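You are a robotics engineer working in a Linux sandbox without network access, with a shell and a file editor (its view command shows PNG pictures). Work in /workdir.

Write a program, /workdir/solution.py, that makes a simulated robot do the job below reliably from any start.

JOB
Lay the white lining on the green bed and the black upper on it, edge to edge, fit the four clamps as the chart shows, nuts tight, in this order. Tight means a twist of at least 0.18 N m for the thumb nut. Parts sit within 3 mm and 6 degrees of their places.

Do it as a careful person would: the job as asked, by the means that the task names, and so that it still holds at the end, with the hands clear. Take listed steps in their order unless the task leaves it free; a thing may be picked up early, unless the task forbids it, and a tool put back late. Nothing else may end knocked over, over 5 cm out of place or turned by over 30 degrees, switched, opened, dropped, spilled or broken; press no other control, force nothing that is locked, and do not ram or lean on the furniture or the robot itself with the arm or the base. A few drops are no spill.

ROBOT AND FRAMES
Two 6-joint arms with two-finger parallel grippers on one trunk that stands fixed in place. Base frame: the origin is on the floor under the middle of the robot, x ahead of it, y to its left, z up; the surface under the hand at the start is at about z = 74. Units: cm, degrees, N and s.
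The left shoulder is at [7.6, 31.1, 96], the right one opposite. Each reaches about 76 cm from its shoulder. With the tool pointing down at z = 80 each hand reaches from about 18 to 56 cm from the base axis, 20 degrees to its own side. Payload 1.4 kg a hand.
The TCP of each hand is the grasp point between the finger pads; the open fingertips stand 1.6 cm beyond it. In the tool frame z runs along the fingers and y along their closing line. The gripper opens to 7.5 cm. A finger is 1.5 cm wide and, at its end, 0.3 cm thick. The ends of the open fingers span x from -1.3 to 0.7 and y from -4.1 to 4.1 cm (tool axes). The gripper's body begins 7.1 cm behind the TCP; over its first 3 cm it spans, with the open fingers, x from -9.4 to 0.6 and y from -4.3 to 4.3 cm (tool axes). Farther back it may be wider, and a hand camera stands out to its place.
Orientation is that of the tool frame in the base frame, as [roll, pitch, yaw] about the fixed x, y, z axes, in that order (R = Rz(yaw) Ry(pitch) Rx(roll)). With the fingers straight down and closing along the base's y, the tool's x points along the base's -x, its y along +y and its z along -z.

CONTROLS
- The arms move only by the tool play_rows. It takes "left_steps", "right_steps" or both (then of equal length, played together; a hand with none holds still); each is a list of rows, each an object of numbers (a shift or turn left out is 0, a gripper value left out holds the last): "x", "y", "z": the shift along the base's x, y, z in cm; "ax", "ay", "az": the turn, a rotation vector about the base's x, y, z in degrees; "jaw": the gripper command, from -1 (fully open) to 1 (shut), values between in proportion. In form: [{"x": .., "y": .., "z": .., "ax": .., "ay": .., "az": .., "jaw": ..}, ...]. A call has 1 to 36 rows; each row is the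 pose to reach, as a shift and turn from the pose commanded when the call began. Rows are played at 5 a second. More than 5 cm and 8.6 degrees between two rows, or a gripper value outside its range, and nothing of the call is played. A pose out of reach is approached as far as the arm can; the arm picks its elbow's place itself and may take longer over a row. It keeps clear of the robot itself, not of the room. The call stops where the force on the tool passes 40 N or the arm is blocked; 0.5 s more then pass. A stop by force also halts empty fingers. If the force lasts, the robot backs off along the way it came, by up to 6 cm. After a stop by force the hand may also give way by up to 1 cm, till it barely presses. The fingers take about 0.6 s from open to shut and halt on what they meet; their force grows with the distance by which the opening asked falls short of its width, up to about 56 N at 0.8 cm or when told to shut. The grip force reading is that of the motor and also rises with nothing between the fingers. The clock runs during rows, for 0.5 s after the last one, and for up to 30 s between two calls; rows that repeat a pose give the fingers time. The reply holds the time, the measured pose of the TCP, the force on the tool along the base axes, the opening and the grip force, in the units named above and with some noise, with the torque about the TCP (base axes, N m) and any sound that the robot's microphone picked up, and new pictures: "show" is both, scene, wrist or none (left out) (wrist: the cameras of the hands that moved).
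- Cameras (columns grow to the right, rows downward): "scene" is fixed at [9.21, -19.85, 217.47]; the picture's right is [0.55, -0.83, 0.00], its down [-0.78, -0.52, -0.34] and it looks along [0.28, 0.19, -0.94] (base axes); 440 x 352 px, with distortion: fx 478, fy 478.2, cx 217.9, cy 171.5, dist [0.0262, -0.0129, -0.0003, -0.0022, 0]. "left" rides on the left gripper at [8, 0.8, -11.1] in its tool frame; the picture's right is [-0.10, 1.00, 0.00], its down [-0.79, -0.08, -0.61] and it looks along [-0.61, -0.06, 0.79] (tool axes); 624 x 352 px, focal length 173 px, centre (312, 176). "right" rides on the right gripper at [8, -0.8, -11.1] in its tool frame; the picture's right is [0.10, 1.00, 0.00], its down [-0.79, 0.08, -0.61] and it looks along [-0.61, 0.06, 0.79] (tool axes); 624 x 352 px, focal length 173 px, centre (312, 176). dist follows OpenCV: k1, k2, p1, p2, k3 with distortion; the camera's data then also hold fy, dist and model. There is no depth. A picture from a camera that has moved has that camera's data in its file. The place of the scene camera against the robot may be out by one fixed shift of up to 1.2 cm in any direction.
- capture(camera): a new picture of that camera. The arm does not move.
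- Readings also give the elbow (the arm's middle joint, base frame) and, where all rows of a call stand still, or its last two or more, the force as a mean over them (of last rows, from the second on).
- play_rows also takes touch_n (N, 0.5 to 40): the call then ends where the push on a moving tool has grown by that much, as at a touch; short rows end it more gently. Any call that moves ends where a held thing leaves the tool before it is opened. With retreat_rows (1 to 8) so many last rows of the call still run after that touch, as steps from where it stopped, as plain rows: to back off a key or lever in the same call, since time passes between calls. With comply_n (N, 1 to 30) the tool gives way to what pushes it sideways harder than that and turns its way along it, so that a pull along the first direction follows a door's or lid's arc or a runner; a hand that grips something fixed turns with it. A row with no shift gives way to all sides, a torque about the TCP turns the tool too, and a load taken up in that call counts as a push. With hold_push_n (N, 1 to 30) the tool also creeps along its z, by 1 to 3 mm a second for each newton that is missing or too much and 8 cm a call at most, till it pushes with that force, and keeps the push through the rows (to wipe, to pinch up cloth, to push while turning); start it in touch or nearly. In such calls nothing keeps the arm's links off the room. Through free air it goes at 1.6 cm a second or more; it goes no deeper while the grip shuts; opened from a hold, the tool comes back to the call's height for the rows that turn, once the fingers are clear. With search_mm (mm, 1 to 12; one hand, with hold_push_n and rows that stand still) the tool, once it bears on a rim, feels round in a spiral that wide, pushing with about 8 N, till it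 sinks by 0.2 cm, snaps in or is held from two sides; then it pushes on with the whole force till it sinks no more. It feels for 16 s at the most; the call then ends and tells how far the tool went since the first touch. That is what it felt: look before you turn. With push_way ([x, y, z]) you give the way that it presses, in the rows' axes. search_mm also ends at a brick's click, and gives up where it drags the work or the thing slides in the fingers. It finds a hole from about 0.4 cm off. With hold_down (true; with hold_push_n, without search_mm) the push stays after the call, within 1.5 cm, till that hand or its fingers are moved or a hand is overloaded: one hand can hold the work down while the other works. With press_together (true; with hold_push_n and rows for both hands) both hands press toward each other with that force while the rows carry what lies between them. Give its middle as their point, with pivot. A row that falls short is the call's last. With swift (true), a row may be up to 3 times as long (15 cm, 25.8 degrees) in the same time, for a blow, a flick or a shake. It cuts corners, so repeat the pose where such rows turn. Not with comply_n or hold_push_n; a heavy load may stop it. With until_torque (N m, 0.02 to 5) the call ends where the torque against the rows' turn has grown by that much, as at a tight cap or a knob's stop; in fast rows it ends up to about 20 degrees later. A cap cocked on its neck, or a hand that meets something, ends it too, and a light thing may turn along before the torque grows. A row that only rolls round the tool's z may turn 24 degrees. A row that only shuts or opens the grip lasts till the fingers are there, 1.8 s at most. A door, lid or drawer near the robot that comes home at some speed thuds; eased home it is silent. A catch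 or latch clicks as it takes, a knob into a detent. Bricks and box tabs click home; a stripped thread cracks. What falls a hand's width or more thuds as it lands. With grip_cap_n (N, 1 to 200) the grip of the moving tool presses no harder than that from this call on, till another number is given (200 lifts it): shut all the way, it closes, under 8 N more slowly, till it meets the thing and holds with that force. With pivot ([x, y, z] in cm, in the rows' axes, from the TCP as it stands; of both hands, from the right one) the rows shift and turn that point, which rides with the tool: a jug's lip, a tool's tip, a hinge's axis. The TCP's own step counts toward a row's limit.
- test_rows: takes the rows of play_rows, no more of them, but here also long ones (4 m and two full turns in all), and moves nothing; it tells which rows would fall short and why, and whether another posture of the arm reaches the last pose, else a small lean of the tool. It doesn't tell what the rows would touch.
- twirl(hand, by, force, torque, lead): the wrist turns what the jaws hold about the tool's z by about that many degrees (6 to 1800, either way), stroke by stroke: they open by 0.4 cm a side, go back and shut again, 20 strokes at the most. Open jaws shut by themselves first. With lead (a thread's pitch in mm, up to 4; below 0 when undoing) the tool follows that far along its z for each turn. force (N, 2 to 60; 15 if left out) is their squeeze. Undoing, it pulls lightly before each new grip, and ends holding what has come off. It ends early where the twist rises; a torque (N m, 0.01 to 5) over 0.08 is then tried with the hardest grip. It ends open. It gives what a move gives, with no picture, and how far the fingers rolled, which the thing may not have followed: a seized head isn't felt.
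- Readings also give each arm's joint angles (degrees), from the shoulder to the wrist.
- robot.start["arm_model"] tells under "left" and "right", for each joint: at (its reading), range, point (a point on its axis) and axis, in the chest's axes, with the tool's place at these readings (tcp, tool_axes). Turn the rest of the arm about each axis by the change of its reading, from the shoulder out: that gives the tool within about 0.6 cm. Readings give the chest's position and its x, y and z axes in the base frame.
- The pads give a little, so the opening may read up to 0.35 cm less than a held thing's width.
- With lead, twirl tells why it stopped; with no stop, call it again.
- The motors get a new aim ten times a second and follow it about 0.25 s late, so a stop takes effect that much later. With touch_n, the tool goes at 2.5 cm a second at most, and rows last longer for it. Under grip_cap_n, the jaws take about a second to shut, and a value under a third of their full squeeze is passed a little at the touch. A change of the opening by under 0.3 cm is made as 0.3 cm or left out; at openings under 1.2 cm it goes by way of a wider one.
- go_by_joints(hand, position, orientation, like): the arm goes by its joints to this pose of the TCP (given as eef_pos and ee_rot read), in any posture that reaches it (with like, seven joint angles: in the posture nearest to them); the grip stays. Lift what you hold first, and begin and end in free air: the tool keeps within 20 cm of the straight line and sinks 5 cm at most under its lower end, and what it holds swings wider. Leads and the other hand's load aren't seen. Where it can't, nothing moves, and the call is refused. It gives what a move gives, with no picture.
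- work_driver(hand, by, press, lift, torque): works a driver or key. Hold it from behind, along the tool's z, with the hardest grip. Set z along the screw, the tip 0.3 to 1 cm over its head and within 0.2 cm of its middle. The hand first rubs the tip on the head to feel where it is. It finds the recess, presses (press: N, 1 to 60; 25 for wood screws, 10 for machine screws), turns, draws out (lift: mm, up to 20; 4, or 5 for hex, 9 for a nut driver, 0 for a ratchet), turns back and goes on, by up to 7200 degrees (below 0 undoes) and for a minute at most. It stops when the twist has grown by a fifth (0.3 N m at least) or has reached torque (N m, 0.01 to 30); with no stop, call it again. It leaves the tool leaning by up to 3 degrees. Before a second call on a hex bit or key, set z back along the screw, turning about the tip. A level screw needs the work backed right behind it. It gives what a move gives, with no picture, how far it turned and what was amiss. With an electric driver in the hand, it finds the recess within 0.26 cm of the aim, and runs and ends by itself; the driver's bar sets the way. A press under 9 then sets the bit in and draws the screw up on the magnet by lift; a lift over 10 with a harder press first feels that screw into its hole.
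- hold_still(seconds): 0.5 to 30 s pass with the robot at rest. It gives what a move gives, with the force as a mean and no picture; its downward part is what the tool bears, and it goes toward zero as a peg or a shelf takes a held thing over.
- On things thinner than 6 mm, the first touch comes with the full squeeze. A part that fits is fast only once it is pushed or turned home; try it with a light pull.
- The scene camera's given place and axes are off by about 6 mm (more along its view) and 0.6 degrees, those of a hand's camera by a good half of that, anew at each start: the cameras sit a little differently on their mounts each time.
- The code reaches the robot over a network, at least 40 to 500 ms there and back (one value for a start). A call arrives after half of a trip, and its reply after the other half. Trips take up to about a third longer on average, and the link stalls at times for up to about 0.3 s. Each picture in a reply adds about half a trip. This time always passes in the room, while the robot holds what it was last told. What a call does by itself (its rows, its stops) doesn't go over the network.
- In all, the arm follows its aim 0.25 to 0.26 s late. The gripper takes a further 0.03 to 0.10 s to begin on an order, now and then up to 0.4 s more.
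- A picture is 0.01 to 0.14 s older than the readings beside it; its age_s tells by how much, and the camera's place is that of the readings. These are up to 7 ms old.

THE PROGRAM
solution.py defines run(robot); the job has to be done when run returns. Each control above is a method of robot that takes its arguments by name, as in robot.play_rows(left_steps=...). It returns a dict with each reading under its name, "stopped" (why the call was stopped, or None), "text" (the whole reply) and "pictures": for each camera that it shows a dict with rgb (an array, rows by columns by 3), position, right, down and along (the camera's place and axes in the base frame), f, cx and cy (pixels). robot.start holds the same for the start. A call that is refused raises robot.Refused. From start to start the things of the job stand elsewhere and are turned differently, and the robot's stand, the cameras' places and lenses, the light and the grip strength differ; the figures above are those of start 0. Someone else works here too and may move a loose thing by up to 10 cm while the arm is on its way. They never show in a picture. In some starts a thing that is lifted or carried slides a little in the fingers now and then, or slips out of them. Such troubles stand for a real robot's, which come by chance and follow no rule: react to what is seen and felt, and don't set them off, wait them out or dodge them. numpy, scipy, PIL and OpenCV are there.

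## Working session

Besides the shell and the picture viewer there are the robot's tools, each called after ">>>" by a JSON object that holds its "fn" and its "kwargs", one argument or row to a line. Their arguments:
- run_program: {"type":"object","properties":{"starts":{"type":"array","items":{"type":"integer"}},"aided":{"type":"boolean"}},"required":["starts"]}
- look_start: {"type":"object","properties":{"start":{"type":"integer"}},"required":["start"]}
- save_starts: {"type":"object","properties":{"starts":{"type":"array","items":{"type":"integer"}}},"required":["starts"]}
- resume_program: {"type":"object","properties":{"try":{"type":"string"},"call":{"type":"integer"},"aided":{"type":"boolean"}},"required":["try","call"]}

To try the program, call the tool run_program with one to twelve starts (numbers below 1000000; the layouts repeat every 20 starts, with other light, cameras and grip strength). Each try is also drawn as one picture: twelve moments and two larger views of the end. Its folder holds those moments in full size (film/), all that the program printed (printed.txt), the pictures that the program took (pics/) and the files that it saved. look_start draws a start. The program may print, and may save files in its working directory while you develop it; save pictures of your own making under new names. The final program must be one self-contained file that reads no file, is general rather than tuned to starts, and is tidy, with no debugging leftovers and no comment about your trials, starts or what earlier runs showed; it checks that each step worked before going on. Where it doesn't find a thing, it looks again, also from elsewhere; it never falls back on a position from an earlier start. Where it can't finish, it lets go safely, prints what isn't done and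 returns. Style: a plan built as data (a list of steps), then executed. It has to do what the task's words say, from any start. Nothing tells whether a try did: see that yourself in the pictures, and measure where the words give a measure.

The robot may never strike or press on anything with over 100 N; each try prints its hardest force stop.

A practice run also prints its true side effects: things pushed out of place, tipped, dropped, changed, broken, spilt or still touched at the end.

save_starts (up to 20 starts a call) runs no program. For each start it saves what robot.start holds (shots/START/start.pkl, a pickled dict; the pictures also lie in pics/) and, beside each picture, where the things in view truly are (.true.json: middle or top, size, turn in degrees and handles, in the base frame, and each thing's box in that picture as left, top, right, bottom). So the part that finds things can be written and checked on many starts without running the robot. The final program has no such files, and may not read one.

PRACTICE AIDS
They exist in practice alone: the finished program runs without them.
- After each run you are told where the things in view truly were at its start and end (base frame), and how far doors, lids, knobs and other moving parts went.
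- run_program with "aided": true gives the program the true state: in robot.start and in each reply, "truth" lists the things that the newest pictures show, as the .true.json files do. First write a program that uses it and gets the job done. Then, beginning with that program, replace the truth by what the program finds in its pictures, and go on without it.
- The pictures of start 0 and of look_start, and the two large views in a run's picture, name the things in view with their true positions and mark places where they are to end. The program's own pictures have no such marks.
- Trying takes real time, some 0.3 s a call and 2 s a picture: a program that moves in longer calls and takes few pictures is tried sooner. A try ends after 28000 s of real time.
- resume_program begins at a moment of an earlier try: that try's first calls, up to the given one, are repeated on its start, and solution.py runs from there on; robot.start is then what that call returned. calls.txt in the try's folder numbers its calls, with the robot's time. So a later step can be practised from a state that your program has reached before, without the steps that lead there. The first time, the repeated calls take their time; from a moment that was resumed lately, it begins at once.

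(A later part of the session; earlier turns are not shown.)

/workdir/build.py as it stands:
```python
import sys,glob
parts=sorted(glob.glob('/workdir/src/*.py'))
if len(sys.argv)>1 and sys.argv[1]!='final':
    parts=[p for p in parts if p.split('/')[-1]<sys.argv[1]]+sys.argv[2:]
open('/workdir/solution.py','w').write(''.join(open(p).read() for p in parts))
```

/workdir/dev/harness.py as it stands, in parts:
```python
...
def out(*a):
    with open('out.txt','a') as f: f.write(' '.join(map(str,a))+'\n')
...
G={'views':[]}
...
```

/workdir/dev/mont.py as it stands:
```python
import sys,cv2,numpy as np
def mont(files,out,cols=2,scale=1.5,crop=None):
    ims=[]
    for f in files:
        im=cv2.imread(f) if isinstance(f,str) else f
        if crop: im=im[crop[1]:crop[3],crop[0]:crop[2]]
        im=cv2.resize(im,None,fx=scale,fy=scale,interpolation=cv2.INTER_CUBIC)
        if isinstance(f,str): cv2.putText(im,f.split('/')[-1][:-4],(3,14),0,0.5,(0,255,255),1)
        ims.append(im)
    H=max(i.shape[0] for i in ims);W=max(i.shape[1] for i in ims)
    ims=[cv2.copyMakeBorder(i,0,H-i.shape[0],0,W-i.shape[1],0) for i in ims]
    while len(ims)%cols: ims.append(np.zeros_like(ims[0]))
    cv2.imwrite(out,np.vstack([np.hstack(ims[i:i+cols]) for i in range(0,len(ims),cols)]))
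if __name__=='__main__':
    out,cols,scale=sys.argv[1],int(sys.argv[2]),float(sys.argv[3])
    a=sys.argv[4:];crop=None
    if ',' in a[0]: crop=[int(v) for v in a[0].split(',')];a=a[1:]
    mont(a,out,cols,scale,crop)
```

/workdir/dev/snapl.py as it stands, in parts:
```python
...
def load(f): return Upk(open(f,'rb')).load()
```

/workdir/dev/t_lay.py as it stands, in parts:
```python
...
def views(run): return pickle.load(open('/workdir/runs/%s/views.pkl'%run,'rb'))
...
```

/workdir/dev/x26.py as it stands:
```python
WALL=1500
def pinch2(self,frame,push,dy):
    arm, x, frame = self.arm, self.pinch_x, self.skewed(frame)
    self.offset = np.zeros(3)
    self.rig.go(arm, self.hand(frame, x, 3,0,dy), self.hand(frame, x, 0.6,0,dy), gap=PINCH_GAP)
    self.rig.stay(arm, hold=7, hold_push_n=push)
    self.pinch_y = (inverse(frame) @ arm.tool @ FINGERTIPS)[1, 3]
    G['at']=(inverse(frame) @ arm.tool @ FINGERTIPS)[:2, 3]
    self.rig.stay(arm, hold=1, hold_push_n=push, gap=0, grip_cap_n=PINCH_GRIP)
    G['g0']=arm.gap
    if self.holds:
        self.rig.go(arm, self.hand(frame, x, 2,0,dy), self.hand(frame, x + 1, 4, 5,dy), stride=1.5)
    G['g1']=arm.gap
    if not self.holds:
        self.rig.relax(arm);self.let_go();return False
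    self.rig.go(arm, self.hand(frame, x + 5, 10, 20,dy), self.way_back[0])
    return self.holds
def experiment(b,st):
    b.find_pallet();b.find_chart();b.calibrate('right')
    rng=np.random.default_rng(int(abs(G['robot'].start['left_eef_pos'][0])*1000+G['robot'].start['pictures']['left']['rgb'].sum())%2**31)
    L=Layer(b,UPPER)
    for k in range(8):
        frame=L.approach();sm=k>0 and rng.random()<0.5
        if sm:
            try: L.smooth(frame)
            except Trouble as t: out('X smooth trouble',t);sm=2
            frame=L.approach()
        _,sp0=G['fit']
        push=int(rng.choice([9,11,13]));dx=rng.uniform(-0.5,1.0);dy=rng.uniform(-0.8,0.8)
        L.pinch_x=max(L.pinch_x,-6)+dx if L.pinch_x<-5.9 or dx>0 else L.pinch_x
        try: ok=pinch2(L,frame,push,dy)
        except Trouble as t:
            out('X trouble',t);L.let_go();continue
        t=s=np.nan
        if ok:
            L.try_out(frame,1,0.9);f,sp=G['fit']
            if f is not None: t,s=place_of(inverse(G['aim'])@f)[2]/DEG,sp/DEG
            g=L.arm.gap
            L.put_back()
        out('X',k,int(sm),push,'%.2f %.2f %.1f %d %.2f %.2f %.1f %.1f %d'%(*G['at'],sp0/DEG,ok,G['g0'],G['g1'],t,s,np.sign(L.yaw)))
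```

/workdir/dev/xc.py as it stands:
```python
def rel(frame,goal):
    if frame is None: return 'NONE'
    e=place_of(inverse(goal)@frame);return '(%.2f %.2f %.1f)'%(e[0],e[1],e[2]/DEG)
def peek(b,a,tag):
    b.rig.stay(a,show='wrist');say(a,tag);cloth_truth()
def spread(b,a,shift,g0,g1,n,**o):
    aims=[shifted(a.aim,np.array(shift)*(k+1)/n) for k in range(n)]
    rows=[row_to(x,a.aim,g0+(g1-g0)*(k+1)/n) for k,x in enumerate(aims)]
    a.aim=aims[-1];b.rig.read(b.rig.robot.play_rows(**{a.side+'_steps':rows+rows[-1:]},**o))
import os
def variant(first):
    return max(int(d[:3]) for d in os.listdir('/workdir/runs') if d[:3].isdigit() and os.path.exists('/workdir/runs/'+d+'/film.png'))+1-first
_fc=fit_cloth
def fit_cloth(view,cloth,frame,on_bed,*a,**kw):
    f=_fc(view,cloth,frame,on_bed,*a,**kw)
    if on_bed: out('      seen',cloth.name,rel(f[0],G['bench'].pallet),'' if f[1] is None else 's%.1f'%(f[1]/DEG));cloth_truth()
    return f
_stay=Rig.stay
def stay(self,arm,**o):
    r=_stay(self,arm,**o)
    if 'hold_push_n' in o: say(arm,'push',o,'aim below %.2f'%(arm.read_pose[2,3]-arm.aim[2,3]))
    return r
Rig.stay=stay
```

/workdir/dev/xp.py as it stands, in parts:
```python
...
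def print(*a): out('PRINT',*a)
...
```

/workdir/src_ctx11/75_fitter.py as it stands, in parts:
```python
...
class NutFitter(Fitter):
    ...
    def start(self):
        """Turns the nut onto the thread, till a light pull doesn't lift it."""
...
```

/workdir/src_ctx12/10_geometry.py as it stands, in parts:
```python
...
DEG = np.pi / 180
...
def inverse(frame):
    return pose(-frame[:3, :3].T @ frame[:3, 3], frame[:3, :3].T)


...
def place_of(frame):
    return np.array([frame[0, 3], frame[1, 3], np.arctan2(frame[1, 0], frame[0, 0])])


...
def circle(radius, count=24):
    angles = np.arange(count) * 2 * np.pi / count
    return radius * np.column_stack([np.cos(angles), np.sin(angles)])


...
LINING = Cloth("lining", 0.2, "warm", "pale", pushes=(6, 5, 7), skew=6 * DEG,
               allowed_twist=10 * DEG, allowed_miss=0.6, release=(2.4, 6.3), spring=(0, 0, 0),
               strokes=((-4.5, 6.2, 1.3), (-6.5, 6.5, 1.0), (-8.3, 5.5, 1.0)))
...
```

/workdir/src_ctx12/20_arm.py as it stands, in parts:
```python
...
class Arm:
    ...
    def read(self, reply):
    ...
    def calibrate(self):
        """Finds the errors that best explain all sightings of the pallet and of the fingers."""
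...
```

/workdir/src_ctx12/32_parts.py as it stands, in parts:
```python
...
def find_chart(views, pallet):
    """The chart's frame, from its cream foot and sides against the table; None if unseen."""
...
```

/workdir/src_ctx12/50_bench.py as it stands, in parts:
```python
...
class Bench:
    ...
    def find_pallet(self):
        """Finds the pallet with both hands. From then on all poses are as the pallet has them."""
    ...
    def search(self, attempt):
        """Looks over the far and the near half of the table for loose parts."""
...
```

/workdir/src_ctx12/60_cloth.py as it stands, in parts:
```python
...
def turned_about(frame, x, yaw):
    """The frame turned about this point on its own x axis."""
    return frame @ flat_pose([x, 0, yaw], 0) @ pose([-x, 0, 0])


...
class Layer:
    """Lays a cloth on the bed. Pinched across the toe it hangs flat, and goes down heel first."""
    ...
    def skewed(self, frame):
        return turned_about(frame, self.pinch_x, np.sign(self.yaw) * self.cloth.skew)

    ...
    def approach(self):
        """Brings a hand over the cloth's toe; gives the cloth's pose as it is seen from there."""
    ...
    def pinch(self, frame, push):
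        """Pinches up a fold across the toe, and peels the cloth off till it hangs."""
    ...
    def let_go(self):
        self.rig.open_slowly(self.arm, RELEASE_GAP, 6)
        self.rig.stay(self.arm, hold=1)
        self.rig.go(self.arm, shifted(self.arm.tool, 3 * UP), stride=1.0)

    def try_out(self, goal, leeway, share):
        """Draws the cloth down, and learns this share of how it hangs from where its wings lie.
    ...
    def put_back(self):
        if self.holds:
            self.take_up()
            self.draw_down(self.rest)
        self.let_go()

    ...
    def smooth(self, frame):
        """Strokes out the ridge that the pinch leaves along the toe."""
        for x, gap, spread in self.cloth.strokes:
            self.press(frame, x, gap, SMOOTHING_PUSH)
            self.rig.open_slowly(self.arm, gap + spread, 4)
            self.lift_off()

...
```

```bash
cd /workdir && cat > dev/pplot.py <<'E'
import glob,sys,numpy as np,cv2
R=[]
for d in sorted(glob.glob('/workdir/runs/%s*'%sys.argv[1])):
    for l in open(d+'/out.txt'):
        if l.startswith('X ') and l[2].isdigit(): R.append([float(v) for v in l.split()[1:]])
R=np.array(R)
k,sm,p,x,y,s0,ok,g0,g1,t,s,sg=R.T
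good=(np.abs(t)<8)&(np.abs(s-0.7)<2)
im=np.full((720,900,3),255,np.uint8)
def px(x,y): return int((x+6.8)*400),int(360-y*280)
for v in np.arange(-6.5,-4.6,0.5): cv2.line(im,px(v,-1.3),px(v,1.3),(200,200,200));cv2.putText(im,str(v),px(v,-1.25),0,.5,(0,0,0))
for v in (-1,-.5,0,.5,1): cv2.line(im,px(-6.8,v),px(-4.5,v),(200,200,200));cv2.putText(im,str(v),px(-6.8,v),0,.5,(0,0,0))
for i in range(len(R)):
    c=(0,150,0) if good[i] else (0,0,255)
    cv2.circle(im,px(x[i],y[i]),4,c,-1 if k[i] else 1);cv2.putText(im,('%.0f/%.0f'%(t[i],s[i]) if ok[i] else 'F%.1f'%g0[i]),px(x[i]+.015,y[i]),0,.42,c)
cv2.imwrite('/tmp/m.png',im)
for name,m in [('first',k==0),('later sm',(k>0)&(sm==1)),('later nosm',(k>0)&(sm==0))]+[('p%d'%q,p==q) for q in set(p)]: print(name,m.sum(),good[m].mean().round(2))
m=good;A=np.c_[np.ones(m.sum()),x[m]+6,y[m],p[m]-11];c=np.linalg.lstsq(A,t[m],rcond=None)[0];print('twist',c.round(2),np.std(t[m]-A@c).round(1))
E
python3 dev/pplot.py 075
```

```text
first 12 0.5
later sm 41 0.71
later nosm 43 0.79
p9 27 0.74
p11 33 0.64
p13 36 0.78
twist [ 0.45  0.07  5.35 -0.02] 3.1
```

View /tmp/m.png

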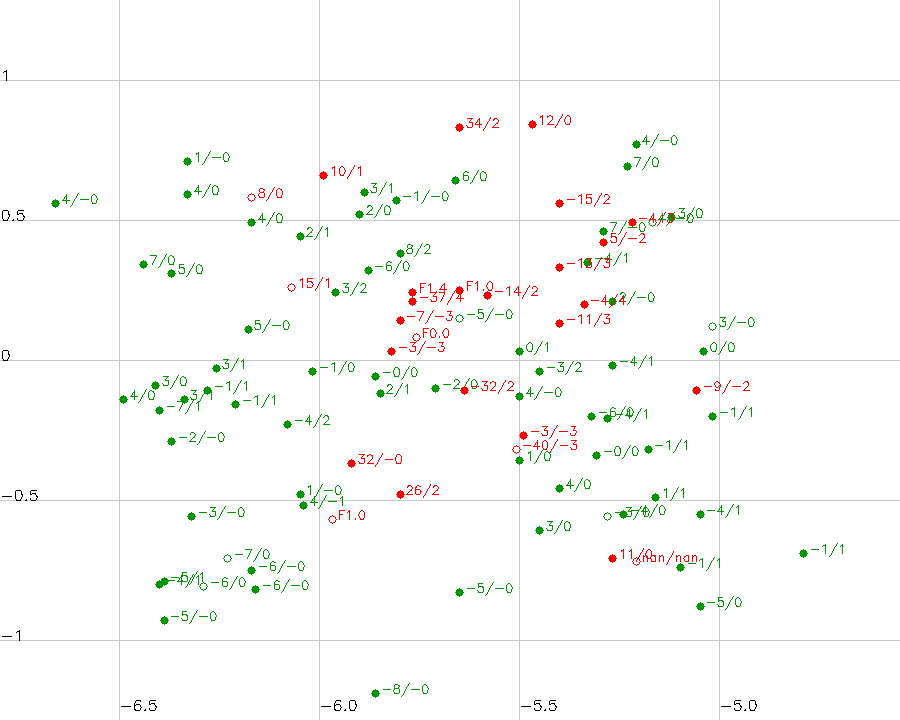

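```bash
cd /workdir && python3 - <<'E'
s=open('dev/x26.py').read()
s=s[:s.index('def experiment')].replace("self.skewed(frame)","turned_about(frame,self.pinch_x,np.sign(self.yaw)*G['skew']*DEG)")+'''
def experiment(b,st):
    b.find_pallet();b.find_chart();b.calibrate('left')
    rng=np.random.default_rng(int(abs(G['robot'].start['left_eef_pos'][0])*1000+G['robot'].start['pictures']['left']['rgb'].sum())%2**31)
    L=Layer(b,LINING._replace(skew=0))
    for k in range(14):
        frame=L.approach();sm=k>0
        if sm:
            try: L.smooth(frame)
            except Trouble as t: out('X smooth trouble',t);sm=2
            frame=L.approach()
        _,sp0=G['fit']
        push=int(rng.choice([6,8]));dy=rng.uniform(-0.4,0.4);G['skew']=rng.choice([0,0,6])
        x=rng.uniform(-7,-6) if rng.random()<0.65 and L.pinch_x<-5.9 else rng.uniform(-5.4,-4.8)
        L.pinch_x=x
        try: ok=pinch2(L,frame,push,dy)
        except Trouble as t:
            out('X trouble',t);L.let_go();continue
        t=s=np.nan
        if ok:
            L.try_out(frame,1,0.9);f,sp=G['fit']
            if f is not None: t,s=place_of(inverse(G['aim'])@f)[2]/DEG,sp/DEG
            g=L.arm.gap
            L.put_back()
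        out('X',k,G['skew'],push,'%.2f %.2f %.2f %d %.2f %.2f %.1f %.1f %d'%(*G['at'],G['at'][0]-x,ok,G['g0'],G['g1'],t*-np.sign(L.yaw)+G['skew'],s,np.sign(L.yaw)))
'''
s=s.replace('WALL=1500','WALL=1700')
open('dev/x27.py','w').write(s)
E
grep -n "is LINING" src/*.py; sed -i 's/L=Layer(b,LINING._replace(skew=0))/L=Layer(b,LINING);Layer.skewed=lambda s,f:f/' dev/x27.py
python3 build.py 99 dev/harness.py dev/xc.py dev/xp.py dev/xk.py dev/x27.py && python3 -c "import solution"
```

```text
src/60_cloth.py:24:    check = green_beside(1) if on_bed and cloth is LINING else None
```

>>> {"fn": "run_program", "kwargs": {
  "starts": [125,103,113,133,120,139],
  "aided": true
}}

```text
start 125: the program ran to its end; ended at 1048 s after 508 calls; force stops 0; side effects: junior lining is still touched; picture: runs/076_start125/film.png
truly, at the start (base frame, cm): junior lining middle [30.2, 31.0, 74.1], its own corners [[38.5, 20.1, 74.1], [38.5, 41.9, 74.1], [20.4, 35.8, 74.1], [20.4, 26.2, 74.1]], 100% lying open; junior upper middle [30.2, -32.0, 74.2], its own corners [[38.5, -42.9, 74.2], [38.5, -21.1, 74.2], [20.4, -27.2, 74.2], [20.4, -36.8, 74.2]], 100% lying open; finger clamp middle [47.4, 28.2, 74.8], turned -158.0 degrees; finger clamp middle [60.1, 33.9, 74.8], turned -39.0 degrees; finger clamp middle [50.2, 11.6, 74.8], turned 162.0 degrees; finger clamp middle [51.6, 35.3, 74.8], turned -139.0 degrees; thumb nut middle [46.7, -6.4, 74.7], turned 44.0 degrees; thumb nut middle [50.3, -41.6, 74.7], turned -121.0 degrees; thumb nut middle [48.7, -30.0, 74.7], turned -43.0 degrees; thumb nut middle [50.4, -24.3, 74.7], turned 163.0 degrees; left insole middle [29.4, -53.7, 75.2], turned -90.0 degrees; left midsole middle [29.4, -63.5, 74.7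], turned -90.0 degrees; side pad middle [44.5, -53.5, 74.4], turned -90.0 degrees; ball pad middle [44.5, -59.0, 74.4], turned -90.0 degrees; heel cushion middle [44.5, -65.0, 74.4], turned -90.0 degrees; shank middle [50.7, -59.0, 75.2], turned 0.0 degrees
truly, at the end (base frame, cm): junior lining middle [40.1, 29.4, 83.5], its own corners [[40.6, 19.8, 77.1], [39.5, 36.9, 74.1], [36.5, 32.1, 85.2], [37.7, 26.4, 85.6]], 33% lying open; junior upper middle [30.2, -32.0, 74.2], its own corners [[38.5, -42.9, 74.2], [38.5, -21.1, 74.2], [20.4, -27.2, 74.2], [20.4, -36.8, 74.2]], 100% lying open; finger clamp middle [47.4, 28.2, 74.8], turned -158.0 degrees; finger clamp middle [60.1, 33.9, 74.8], turned -39.0 degrees; finger clamp middle [50.2, 11.6, 74.8], turned 162.0 degrees; finger clamp middle [51.6, 35.3, 74.8], turned -139.0 degrees; thumb nut middle [46.7, -6.4, 74.7], turned 44.0 degrees; thumb nut middle [50.3, -41.6, 74.7], turned -121.0 degrees; thumb nut middle [48.7, -30.0, 74.7], turned -43.0 degrees; thumb nut middle [50.4, -24.3, 74.7], turned 163.0 degrees; left insole middle [29.4, -53.7, 75.2], turned -90.0 degrees; side pad middle [44.5, -53.5, 74.4], turned -90.0 degrees; left midsole middle [29.4, -63.5, 74.7], turned -90.0 degrees; ball pad middle [44.5, -59.0, 74.4], turned -90.0 degrees; shank middle [50.7, -59.0, 75.2], turned 0.0 degrees; heel cushion middle [44.5, -65.0, 74.4], turned -90.0 degrees

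start 103: the program ran to its end; ended at 1030 s after 475 calls; force stops 0; side effects: junior lining is still touched; picture: runs/076_start103/film.png
truly, at the start (base frame, cm): junior lining middle [40.2, 31.0, 74.1], its own corners [[48.5, 20.1, 74.1], [48.5, 41.9, 74.1], [30.4, 35.8, 74.1], [30.4, 26.2, 74.1]], 100% lying open; junior upper middle [40.2, -32.0, 74.2], its own corners [[48.5, -42.9, 74.2], [48.5, -21.1, 74.2], [30.4, -27.2, 74.2], [30.4, -36.8, 74.2]], 100% lying open; finger clamp middle [58.0, 8.2, 74.8], turned 61.0 degrees; finger clamp middle [52.8, 32.3, 74.8], turned 101.0 degrees; finger clamp middle [76.4, 34.3, 74.8], turned -61.0 degrees; finger clamp middle [62.8, 34.7, 74.8], turned -92.0 degrees; thumb nut middle [38.6, -46.8, 74.7], turned -60.0 degrees; thumb nut middle [58.1, -18.2, 74.7], turned -63.0 degrees; thumb nut middle [59.8, -31.9, 74.7], turned -108.0 degrees; thumb nut middle [54.5, -37.0, 74.7], turned 166.0 degrees; left insole middle [39.3, -53.7, 75.2], turned -90.0 degrees; left midsole middle [39.3, -63.5, 74.7], turned -90.0 degrees; left outsole middle [39.3, -74.0, 74.5], turned -90.0 degrees; side pad middle [54.5, -53.5, 74.4], turned -90.0 degrees; ball pad middle [54.5, -59.0, 74.4], turned -90.0 degrees; heel cushion middle [54.5, -65.0, 74.4], turned -90.0 degrees
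truly, at the end (base frame, cm): junior lining middle [41.5, 30.1, 76.8], its own corners [[47.8, 18.4, 74.1], [48.5, 41.1, 74.1], [34.2, 33.7, 79.0], [35.1, 26.9, 79.5]], 89% lying open; junior upper middle [40.2, -32.0, 74.2], its own corners [[48.5, -42.9, 74.2], [48.5, -21.1, 74.2], [30.4, -27.2, 74.2], [30.4, -36.8, 74.2]], 100% lying open; finger clamp middle [58.0, 8.2, 74.8], turned 61.0 degrees; finger clamp middle [52.8, 32.3, 74.8], turned 101.0 degrees; finger clamp middle [76.4, 34.3, 74.8], turned -61.0 degrees; finger clamp middle [62.8, 34.7, 74.8], turned -92.0 degrees; thumb nut middle [38.6, -46.8, 74.7], turned -60.0 degrees; thumb nut middle [58.1, -18.2, 74.7], turned -63.0 degrees; thumb nut middle [59.8, -31.9, 74.7], turned -108.0 degrees; thumb nut middle [54.5, -37.0, 74.7], turned 166.0 degrees; left insole middle [39.3, -53.7, 75.2], turned -90.0 degrees; left midsole middle [39.3, -63.5, 74.7], turned -90.0 degrees; side pad middle [54.5, -53.5, 74.4], turned -90.0 degrees; ball pad middle [54.5, -59.0, 74.4], turned -90.0 degrees; left outsole middle [39.3, -74.0, 74.5], turned -90.0 degrees; heel cushion middle [54.5, -65.0, 74.4], turned -90.0 degrees

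start 113: the program ran to its end; ended at 209 s after 94 calls; force stops 0; side effects: none; picture: runs/076_start113/film.png
truly, at the start (base frame, cm): junior lining middle [35.2, 31.0, 74.1], its own corners [[43.5, 20.1, 74.1], [43.5, 41.9, 74.1], [25.4, 35.8, 74.1], [25.4, 26.2, 74.1]], 100% lying open; junior upper middle [35.2, -32.0, 74.2], its own corners [[43.5, -42.9, 74.2], [43.5, -21.1, 74.2], [25.4, -27.2, 74.2], [25.4, -36.8, 74.2]], 100% lying open; finger clamp middle [61.6, 16.7, 74.8], turned -113.0 degrees; finger clamp middle [51.9, 17.1, 74.8], turned -1.0 degrees; finger clamp middle [49.8, 39.9, 74.8], turned -165.0 degrees; finger clamp middle [68.2, 36.2, 74.8], turned -120.0 degrees; thumb nut middle [54.5, -29.5, 74.7], turned -25.0 degrees; thumb nut middle [54.3, -3.7, 74.7], turned 148.0 degrees; thumb nut middle [55.3, -11.4, 74.7], turned 120.0 degrees; thumb nut middle [45.9, -21.2, 74.7], turned -119.0 degrees; chart middle [71.9, -9.6, 87.3], turned -92.0 degrees
truly, at the end (base frame, cm): junior lining middle [38.3, 30.7, 74.7], its own corners [[41.7, 16.6, 74.1], [33.2, 39.1, 74.1], [35.5, 39.0, 75.6], [30.5, 31.7, 74.1]], 79% lying open; junior upper middle [35.2, -32.0, 74.2], its own corners [[43.5, -42.9, 74.2], [43.5, -21.1, 74.2], [25.4, -27.2, 74.2], [25.4, -36.8, 74.2]], 100% lying open; finger clamp middle [61.6, 16.7, 74.8], turned -113.0 degrees; finger clamp middle [51.9, 17.1, 74.8], turned -1.0 degrees; finger clamp middle [49.8, 39.9, 74.8], turned -165.0 degrees; finger clamp middle [68.2, 36.2, 74.8], turned -120.0 degrees; thumb nut middle [54.5, -29.5, 74.7], turned -25.0 degrees; thumb nut middle [54.3, -3.7, 74.7], turned 148.0 degrees; thumb nut middle [55.3, -11.4, 74.7], turned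 120.0 degrees; thumb nut middle [45.9, -21.2, 74.7], turned -119.0 degrees; left insole middle [34.3, -53.7, 75.2], turned -90.0 degrees; side pad middle [49.5, -53.5, 74.4], turned -90.0 degrees; ball pad middle [49.5, -59.0, 74.4], turned -90.0 degrees; shank middle [55.7, -59.0, 75.2], turned 0.0 degrees; left midsole middle [34.3, -63.5, 74.7], turned -90.0 degrees; chart middle [71.9, -9.6, 87.3], turned -92.0 degrees

start 133: the program ran to its end; ended at 190 s after 68 calls; force stops 0; side effects: none; picture: runs/076_start133/film.png
truly, at the start (base frame, cm): junior lining middle [35.2, 31.0, 74.1], its own corners [[43.5, 20.1, 74.1], [43.5, 41.9, 74.1], [25.4, 35.8, 74.1], [25.4, 26.2, 74.1]], 100% lying open; junior upper middle [35.2, -32.0, 74.2], its own corners [[43.5, -42.9, 74.2], [43.5, -21.1, 74.2], [25.4, -27.2, 74.2], [25.4, -36.8, 74.2]], 100% lying open; finger clamp middle [61.6, 16.7, 74.8], turned -113.0 degrees; finger clamp middle [51.9, 17.1, 74.8], turned -1.0 degrees; finger clamp middle [49.8, 39.9, 74.8], turned -165.0 degrees; finger clamp middle [68.2, 36.2, 74.8], turned -119.0 degrees; thumb nut middle [54.5, -29.5, 74.7], turned -25.0 degrees; thumb nut middle [54.3, -3.7, 74.7], turned 148.0 degrees; thumb nut middle [55.3, -11.3, 74.7], turned 120.0 degrees; thumb nut middle [45.9, -21.2, 74.7], turned -119.0 degrees; chart middle [71.9, -9.6, 87.3], turned -92.0 degrees
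truly, at the end (base frame, cm): junior lining middle [34.2, 29.0, 74.8], its own corners [[45.4, 20.7, 74.1], [26.3, 28.1, 74.1], [26.9, 33.8, 75.8], [27.2, 25.7, 74.1]], 76% lying open; junior upper middle [35.2, -32.0, 74.2], its own corners [[43.5, -42.9, 74.2], [43.5, -21.1, 74.2], [25.4, -27.2, 74.2], [25.4, -36.8, 74.2]], 100% lying open; finger clamp middle [61.6, 16.7, 74.8], turned -113.0 degrees; finger clamp middle [51.9, 17.1, 74.8], turned -1.0 degrees; finger clamp middle [49.8, 39.9, 74.8], turned -165.0 degrees; finger clamp middle [68.2, 36.2, 74.8], turned -119.0 degrees; thumb nut middle [54.5, -29.5, 74.7], turned -25.0 degrees; thumb nut middle [54.3, -3.7, 74.7], turned 148.0 degrees; thumb nut middle [55.3, -11.3, 74.7], turned 120.0 degrees; thumb nut middle [45.9, -21.2, 74.7], turned -119.0 degrees; left insole middle [34.4, -53.6, 75.2], turned -90.0 degrees; side pad middle [49.5, -53.5, 74.4], turned -90.0 degrees; ball pad middle [49.5, -59.0, 74.4], turned -90.0 degrees; shank middle [55.7, -59.0, 75.2], turned 0.0 degrees; left midsole middle [34.4, -63.4, 74.7], turned -90.0 degrees; chart middle [71.9, -9.6, 87.3], turned -92.0 degrees

start 120: the program ran to its end; ended at 1054 s after 507 calls; force stops 0; side effects: junior lining is still touched; picture: runs/076_start120/film.png
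truly, at the start (base frame, cm): junior lining middle [40.2, 31.0, 74.1], its own corners [[48.5, 20.1, 74.1], [48.5, 41.9, 74.1], [30.4, 35.8, 74.1], [30.4, 26.2, 74.1]], 100% lying open; junior upper middle [40.2, -32.0, 74.2], its own corners [[48.5, -42.9, 74.2], [48.5, -21.1, 74.2], [30.4, -27.2, 74.2], [30.4, -36.8, 74.2]], 100% lying open; finger clamp middle [55.5, 37.9, 74.8], turned -83.0 degrees; finger clamp middle [68.3, 33.4, 74.8], turned -142.0 degrees; finger clamp middle [62.4, 7.2, 74.8], turned 144.0 degrees; finger clamp middle [54.7, 21.6, 74.8], turned -54.0 degrees; thumb nut middle [55.5, -23.7, 74.7], turned -59.0 degrees; thumb nut middle [59.7, -44.7, 74.7], turned -146.0 degrees; thumb nut middle [64.9, -9.4, 74.7], turned -104.0 degrees; thumb nut middle [52.1, -35.3, 74.7], turned 144.0 degrees
truly, at the end (base frame, cm): junior lining middle [40.4, 30.1, 74.1], its own corners [[48.1, 18.7, 74.1], [48.9, 41.0, 74.1], [30.9, 34.7, 74.5], [30.7, 25.8, 74.2]], 100% lying open; junior upper middle [40.2, -32.0, 74.2], its own corners [[48.5, -42.9, 74.2], [48.5, -21.1, 74.2], [30.4, -27.2, 74.2], [30.4, -36.8, 74.2]], 100% lying open; finger clamp middle [55.5, 37.9, 74.8], turned -83.0 degrees; finger clamp middle [68.3, 33.4, 74.8], turned -142.0 degrees; finger clamp middle [62.4, 7.2, 74.8], turned 144.0 degrees; finger clamp middle [54.7, 21.6, 74.8], turned -54.0 degrees; thumb nut middle [55.5, -23.7, 74.7], turned -59.0 degrees; thumb nut middle [59.7, -44.7, 74.7], turned -146.0 degrees; thumb nut middle [64.9, -9.4, 74.7], turned -104.0 degrees; thumb nut middle [52.1, -35.3, 74.7], turned 144.0 degrees; left insole middle [39.4, -53.6, 75.2], turned -90.0 degrees; left midsole middle [39.4, -63.4, 74.7], turned -90.0 degrees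; side pad middle [54.5, -53.5, 74.4], turned -90.0 degrees; ball pad middle [54.5, -59.0, 74.4], turned -90.0 degrees; left outsole middle [39.4, -73.9, 74.5], turned -90.0 degrees; heel cushion middle [54.5, -65.0, 74.4], turned -90.0 degrees

start 139: the program ran to its end; ended at 244 s after 105 calls; force stops 0; side effects: none; picture: runs/076_start139/film.png
truly, at the start (base frame, cm): junior lining middle [30.2, 36.0, 74.1], its own corners [[38.5, 25.1, 74.1], [38.5, 46.9, 74.1], [20.4, 40.8, 74.1], [20.4, 31.2, 74.1]], 100% lying open; junior upper middle [30.2, -27.0, 74.2], its own corners [[38.5, -37.9, 74.2], [38.5, -16.1, 74.2], [20.4, -22.2, 74.2], [20.4, -31.8, 74.2]], 100% lying open; finger clamp middle [43.6, 27.4, 74.8], turned -140.0 degrees; finger clamp middle [66.9, 32.6, 74.8], turned 85.0 degrees; finger clamp middle [53.2, 32.0, 74.8], turned 73.0 degrees; finger clamp middle [49.8, 16.8, 74.8], turned -128.0 degrees; thumb nut middle [53.4, -37.0, 74.7], turned -170.0 degrees; thumb nut middle [50.0, -4.0, 74.7], turned -149.0 degrees; thumb nut middle [43.2, -23.2, 74.7], turned 151.0 degrees; thumb nut middle [49.3, -18.6, 74.7], turned -90.0 degrees; left insole middle [29.4, -48.7, 75.2], turned -90.0 degrees; left midsole middle [29.4, -58.5, 74.7], turned -90.0 degrees; side pad middle [44.5, -48.5, 74.4], turned -90.0 degrees; ball pad middle [44.5, -54.0, 74.4], turned -90.0 degrees; heel cushion middle [44.5, -60.0, 74.4], turned -90.0 degrees; left outsole middle [29.4, -69.0, 74.5], turned -90.0 degrees
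truly, at the end (base frame, cm): junior lining middle [26.9, 39.1, 74.1], its own corners [[34.9, 28.0, 74.1], [35.6, 49.7, 74.1], [17.3, 44.2, 74.1], [17.0, 34.5, 74.1]], 100% lying open; junior upper middle [30.2, -27.0, 74.2], its own corners [[38.5, -37.9, 74.2], [38.5, -16.1, 74.2], [20.4, -22.2, 74.2], [20.4, -31.8, 74.2]], 100% lying open; finger clamp middle [43.6, 27.4, 74.8], turned -140.0 degrees; finger clamp middle [66.9, 32.6, 74.8], turned 85.0 degrees; finger clamp middle [53.2, 32.0, 74.8], turned 73.0 degrees; finger clamp middle [49.8, 16.8, 74.8], turned -128.0 degrees; thumb nut middle [53.4, -37.0, 74.7], turned -170.0 degrees; thumb nut middle [50.0, -4.0, 74.7], turned -149.0 degrees; thumb nut middle [43.2, -23.2, 74.7], turned 151.0 degrees; thumb nut middle [49.3, -18.6, 74.7], turned -90.0 degrees; left insole middle [29.4, -48.7, 75.2], turned -90.0 degrees; insole rest middle [29.3, -48.7, 74.5], turned -90.0 degrees; side pad middle [44.5, -48.5, 74.4], turned -90.0 degrees; chart middle [66.0, 1.7, 87.3], turned -85.0 degrees; ball pad middle [44.5, -54.0, 74.4], turned -90.0 degrees; left midsole middle [29.4, -58.5, 74.7], turned -90.0 degrees
```

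```bash
cd /workdir; for d in runs/076*; do echo ${d##*start} $(grep -c "^X [0-9]" $d/out.txt) $(grep "^X [a-z]\|Error\|Trouble:" $d/out.txt | cut -c1-100); done; sed -i "s/cv2.circle(im,px(x\[i\],y\[i\]),4,c,-1 if k\[i\] else 1)/cv2.circle(im,px(x[i],y[i]),4+3*int(sm[i]>2),c,-1 if k[i] else 1)/; s/(x+6.8)\*400/(x+7.2)*340/; s/np.arange(-6.5,-4.6,0.5)/np.arange(-7,-4.6,0.5)/; s/px(-6.8,v)/px(-7.2,v)/g; s/360-y\*280/360-y*440/" dev/pplot.py; python3 dev/pplot.py 076
```

```text
103 12 if time.time()-s.t0>globals().get('WALL',4200): raise RuntimeError('wall') RuntimeError: wall
113 2 <run_path>.Trouble: the lining isn't in sight
120 13 if time.time()-s.t0>globals().get('WALL',4200): raise RuntimeError('wall') RuntimeError: wall
125 12 if time.time()-s.t0>globals().get('WALL',4200): raise RuntimeError('wall') RuntimeError: wall
133 2 <run_path>.Trouble: the lining isn't in sight
139 3 X smooth trouble the left arm finds no free way to [18. 39. 79.] <run_path>.Trouble: the lining is out of reach
first 6 0.5
later sm 0 nan
later nosm 24 0.67
p8 23 0.7
p6 21 0.52
twist [-3.7  -0.77  1.45 -0.24] 2.7/workdir/dev/pplot.py:17: RuntimeWarning: Mean of empty slice.
  for name,m in [('first',k==0),('later sm',(k>0)&(sm==1)),('later nosm',(k>0)&(sm==0))]+[('p%d'%q,p==q) for q in set(p)]: print(name,m.sum(),good[m].mean().round(2))
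numpy/_core/_methods.py:144: RuntimeWarning: invalid value encountered in scalar divide
  ret = ret.dtype.type(ret / rcount)
```

View /tmp/m.png

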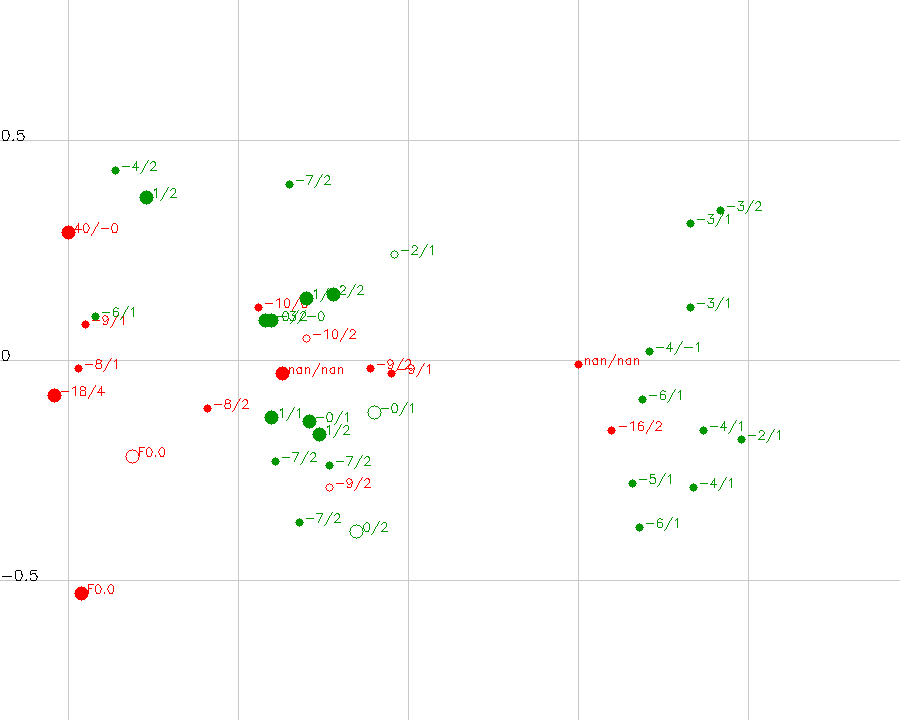

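```bash
cd /workdir && for d in runs/076*; do echo -n "${d##*start}: "; grep "^X [0-9]" $d/out.txt | awk '{printf "%s s%s p%s %s,%s g%s/%s %s/%s | ", $2,$3,$4,$5,$6,$9,$10,$11,$12}' | sed 's/\b0\././g'; echo; done; python3 - <<'E'
import pickle
for r in ('076_start113','076_start133','076_start139'):
    V=pickle.load(open(f'/workdir/runs/{r}/views.pkl','rb'));print([ v['n'] for v in V if v['side']=='left'][-12:])
E
```

```text
103: 0 s6 p8 -6.10,-.12 g0.27/.27 -.3/1.2 | 1 s0 p8 -5.32,-.38 g0.27/.27 -6.2/.8 | 2 s0 p8 -5.17,.12 g0.27/.27 -3.4/.8 | 3 s6 p8 -6.22,.15 g0.27/.27 2.0/1.6 | 4 s0 p8 -5.02,-.18 g0.27/.27 -2.5/.8 | 5 s6 p6 -6.96,-.53 g0.00/.00 nan/nan | 6 s6 p6 -6.37,-.03 g0.27/.27 nan/nan | 7 s0 p8 -6.44,.12 g0.27/.27 -10.5/.4 | 8 s6 p8 -6.40,.09 g0.27/.27 -3.3/-.0 | 9 s0 p6 -5.08,.34 g0.27/.27 -2.6/2.4 | 10 s0 p8 -5.50,-.01 g0.27/.27 nan/nan | 11 s0 p8 -5.29,.02 g0.27/.27 -3.8/-.8 | 
113: 0 s0 p8 -6.30,.05 g0.28/.25 -10.1/1.6 | 1 s6 p8 -7.04,-.08 g0.25/.22 -17.7/3.6 | 
120: 0 s0 p8 -6.23,-.29 g0.28/.28 -8.6/1.6 | 1 s0 p6 -6.97,-.02 g0.28/.28 -8.2/1.2 | 2 s0 p6 -6.95,.08 g0.24/.24 -8.8/1.2 | 3 s6 p6 -6.30,.14 g0.28/.24 .6/1.6 | 4 s6 p6 -6.26,-.17 g0.28/.24 1.3/1.6 | 5 s0 p8 -6.23,-.24 g0.24/.24 -7.1/1.6 | 6 s0 p8 -5.16,-.29 g0.24/.24 -3.7/.8 | 7 s0 p6 -6.11,-.02 g0.28/.28 -8.6/1.6 | 8 s0 p6 -6.05,-.03 g0.24/.24 -9.2/1.2 | 9 s0 p8 -6.32,-.37 g0.28/.24 -6.6/1.6 | 10 s0 p8 -5.17,.31 g0.28/.28 -3.1/1.2 | 11 s6 p6 -6.42,.09 g0.24/.24 -.3/1.6 | 12 s0 p6 -6.86,.43 g0.28/.24 -3.8/2.4 | 
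125: 0 s0 p8 -6.04,.24 g0.26/.26 -2.2/1.2 | 1 s6 p8 -6.40,-.13 g0.26/.26 1.2/1.2 | 2 s6 p6 -6.29,-.14 g0.26/.26 -.2/1.2 | 3 s0 p6 -5.13,-.16 g0.26/.26 -4.3/1.2 | 4 s0 p6 -6.35,.40 g0.26/.26 -6.7/2.0 | 5 s0 p6 -6.59,-.11 g0.29/.26 -8.1/1.6 | 6 s0 p8 -6.92,.10 g0.26/.26 -6.3/.8 | 7 s0 p6 -6.39,-.23 g0.26/.26 -6.7/1.6 | 8 s0 p6 -5.34,-.28 g0.26/.26 -5.0/1.2 | 9 s6 p8 -6.77,.37 g0.26/.26 .9/1.6 | 10 s0 p6 -5.40,-.16 g0.26/.26 -15.6/2.4 | 11 s0 p8 -5.31,-.09 g0.26/.26 -5.8/.8 | 
133: 0 s6 p6 -6.15,-.39 g0.28/.25 .4/1.6 | 1 s6 p6 -7.00,.29 g0.22/.22 40.4/-.0 | 
139: 0 s6 p8 -6.81,-.22 g0.00/.00 nan/nan | 1 s6 p8 -4.53,.20 g0.00/.00 nan/nan | 2 s6 p6 -4.44,.35 g0.00/.00 nan/nan | 
[20, 28, 30, 50, 52, 60, 68, 70, 91, 92, 93, 94]
[10, 12, 19, 26, 28, 47, 49, 57, 65, 66, 67, 68]
[12, 20, 22, 43, 45, 53, 55, 78, 80, 88, 90, 105]
```

```bash
cd /workdir && python3 - <<'E'
import pickle,cv2,numpy as np,sys
sys.path.insert(0,'dev')
from mont import mont
ims=[]
for r,ns in (('076_start113',(60,68,70,91)),('076_start133',(49,57,65,66)),('074_start125',(19,27,34,37))):
    V=pickle.load(open(f'/workdir/runs/{r}/views.pkl','rb'))
    for n in ns:
        v=[v for v in V if v['n']==n and v['side']=='left'][-1]
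        im=np.ascontiguousarray(v['pic']['rgb'][0:260,130:500,::-1]);cv2.putText(im,f'{r[-3:]} {n}',(3,14),0,0.5,(0,255,255),1);ims.append(im)
mont(ims,'/tmp/m.png',4,1)
E
grep "^K \|^X \|Trouble:" runs/076_start113/out.txt | tail -9 | cut -c1-120
```

```text
K T(0.26 -0.76 -10.1) t-10 s1.6!
K BACK
X 0 0 8 -6.30 0.05 -0.08 1 0.28 0.25 -10.1 1.6 -1
K SMOOTH
K T(-0.53 -2.60 -23.7) t-24 s3.6!
K BACK
X 1 6 8 -7.04 -0.08 -0.13 1 0.25 0.22 -17.7 3.6 -1
K SMOOTH
<run_path>.Trouble: the lining isn't in sight
```

View /tmp/m.png

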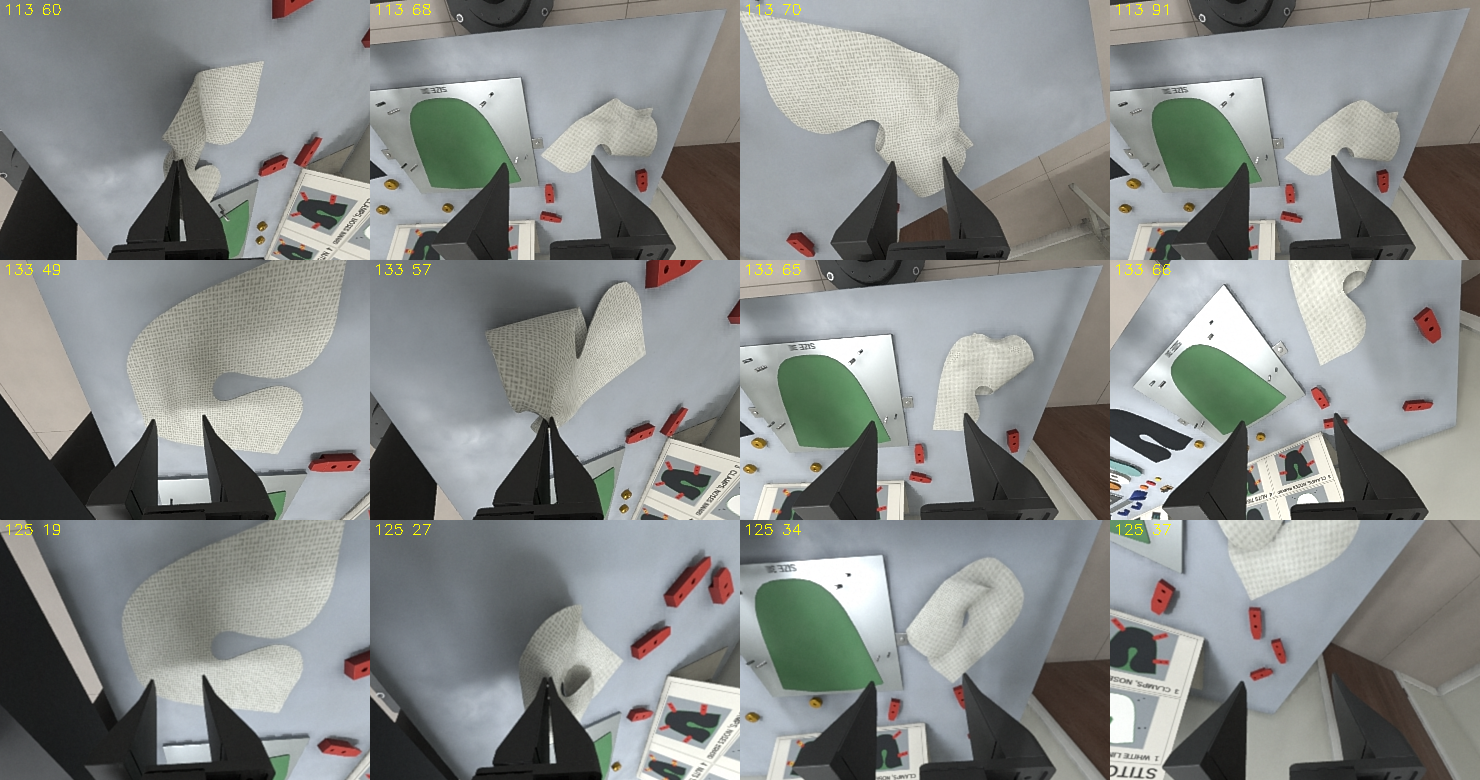

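```bash
cd /workdir && for d in runs/076*; do echo -n "${d##*start}: "; grep "^X [0-9]" $d/out.txt | awk '{printf "%s ", $7}'; echo; done; python3 - <<'E'
import glob,re,pickle,numpy as np
# upper: commanded vs landed, from the push lines of run 074 (first pinch, true start pose)
for c,y0 in (('r',-31.5),('l',31.5)):
    R=[]
    for d in sorted(glob.glob('/workdir/runs/074*')+glob.glob('/workdir/runs/06[78]*')):
        L=open(d+'/out.txt').read()
        m=re.search(r'push %s \[([^\]]*)\].*\n.*push.*\n(?:.*\n){0,2}?K .-pinch. x(\S+)'%c,L)
        if m: v=np.array(m[1].split(),float);R.append([v[0]+3.5-float(m[2]),v[1]-y0])
    R=np.array(R);print(c,len(R),R.mean(0).round(2),R.std(0).round(2))
E
grep "PRINT\|^K \|Trouble" runs/074_start139/out.txt | tail -12 | cut -c1-200; tail -25 runs/074_start139/out.txt | cut -c1-170
```

```text
103: 0.02 -0.06 0.06 -0.02 -0.00 0.02 -0.12 0.09 -0.03 -0.11 -0.11 -0.00 
113: -0.08 -0.13 
120: -0.04 -0.01 0.01 -0.06 -0.10 0.05 -0.14 -0.05 -0.01 -0.08 0.01 -0.14 -0.01 
125: 0.06 -0.08 -0.22 -0.09 -0.15 -0.13 -0.05 -0.12 -0.13 -0.04 -0.17 -0.09 
133: 0.16 -0.06 
139: 0.00 0.32 0.94 
r 21 [0.13 1.75] [0.78 6.42]
l 22 [ 0.11 -0.25] [0.11 0.13]
K B(-0.22 -0.20 0.2) t5 s1.2
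K B(-0.22 -0.02 -0.2) t5 s1.2
K B(-0.01 0.10 0.0) t5 s1.2
K LAID
K I(0.08 0.09 0.5) b0.06 [c0.0,0.2 -0.3,-0.1 -0.3,0.6 0.4,-0.0 0.1,0.6 top1.2]
K SMOOTH
K I(0.13 0.03 -0.1) b0.00 [c0.1,0.1 -0.2,-0.0 -0.1,0.4 0.4,0.1 0.1,0.5 top1.0]
K @191 t428 w957 L[c-0.1,0.1 -0.2,0.3 0.1,-0.1 0.1,-0.1 -0.1,0.3 top0.3] U[c0.1,0.1 -0.2,-0.0 -0.1,0.4 0.4,0.1 0.1,0.5 top1.0]
K \n
PRINT Trying another way, as the left arm finds no free way to [23. -4. 81.].
    raise Trouble("the %s arm finds no free way to %s" % (arm.side, goal[:3, 3].round()))
<run_path>.Trouble: the left arm finds no free way to [ 25. -16.  79.]
  File "solution.py", line 2521, in g
    r=f(self,*a,**kw);after(self,r,*a,**kw);return r
  File "solution.py", line 2230, in run
    self.bring()
    ~~~~~~~~~~^^
  File "solution.py", line 2223, in bring
    self.recover(trouble)
    ~~~~~~~~~~~~^^^^^^^^^
  File "solution.py", line 2193, in recover
    self.set_down(self.planner.best_rest(self.arm, self.grasp))
    ~~~~~~~~~~~~~^^^^^^^^^^^^^^^^^^^^^^^^^^^^^^^^^^^^^^^^^^^^^^
  File "solution.py", line 2103, in set_down
    self.bench.travel(self.arm, shifted(tool, HOVER * UP))
    ~~~~~~~~~~~~~~~~~^^^^^^^^^^^^^^^^^^^^^^^^^^^^^^^^^^^^^
  File "solution.py", line 1300, in travel
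    self.travel_both(goals, **options)
    ~~~~~~~~~~~~~~~~^^^^^^^^^^^^^^^^^^
  File "solution.py", line 1304, in travel_both
    if self.rig.go_both({arm: self.way(arm, goal, attempt) for arm, goal in goals.items()},
                              ~~~~~~~~^^^^^^^^^^^^^^^^^^^^
  File "solution.py", line 1290, in way
    raise Trouble("the %s arm finds no free way to %s" % (arm.side, goal[:3, 3].round()))
<run_path>.Trouble: the left arm finds no free way to [ 25. -16.  79.]

END 271 t622 w1254
```

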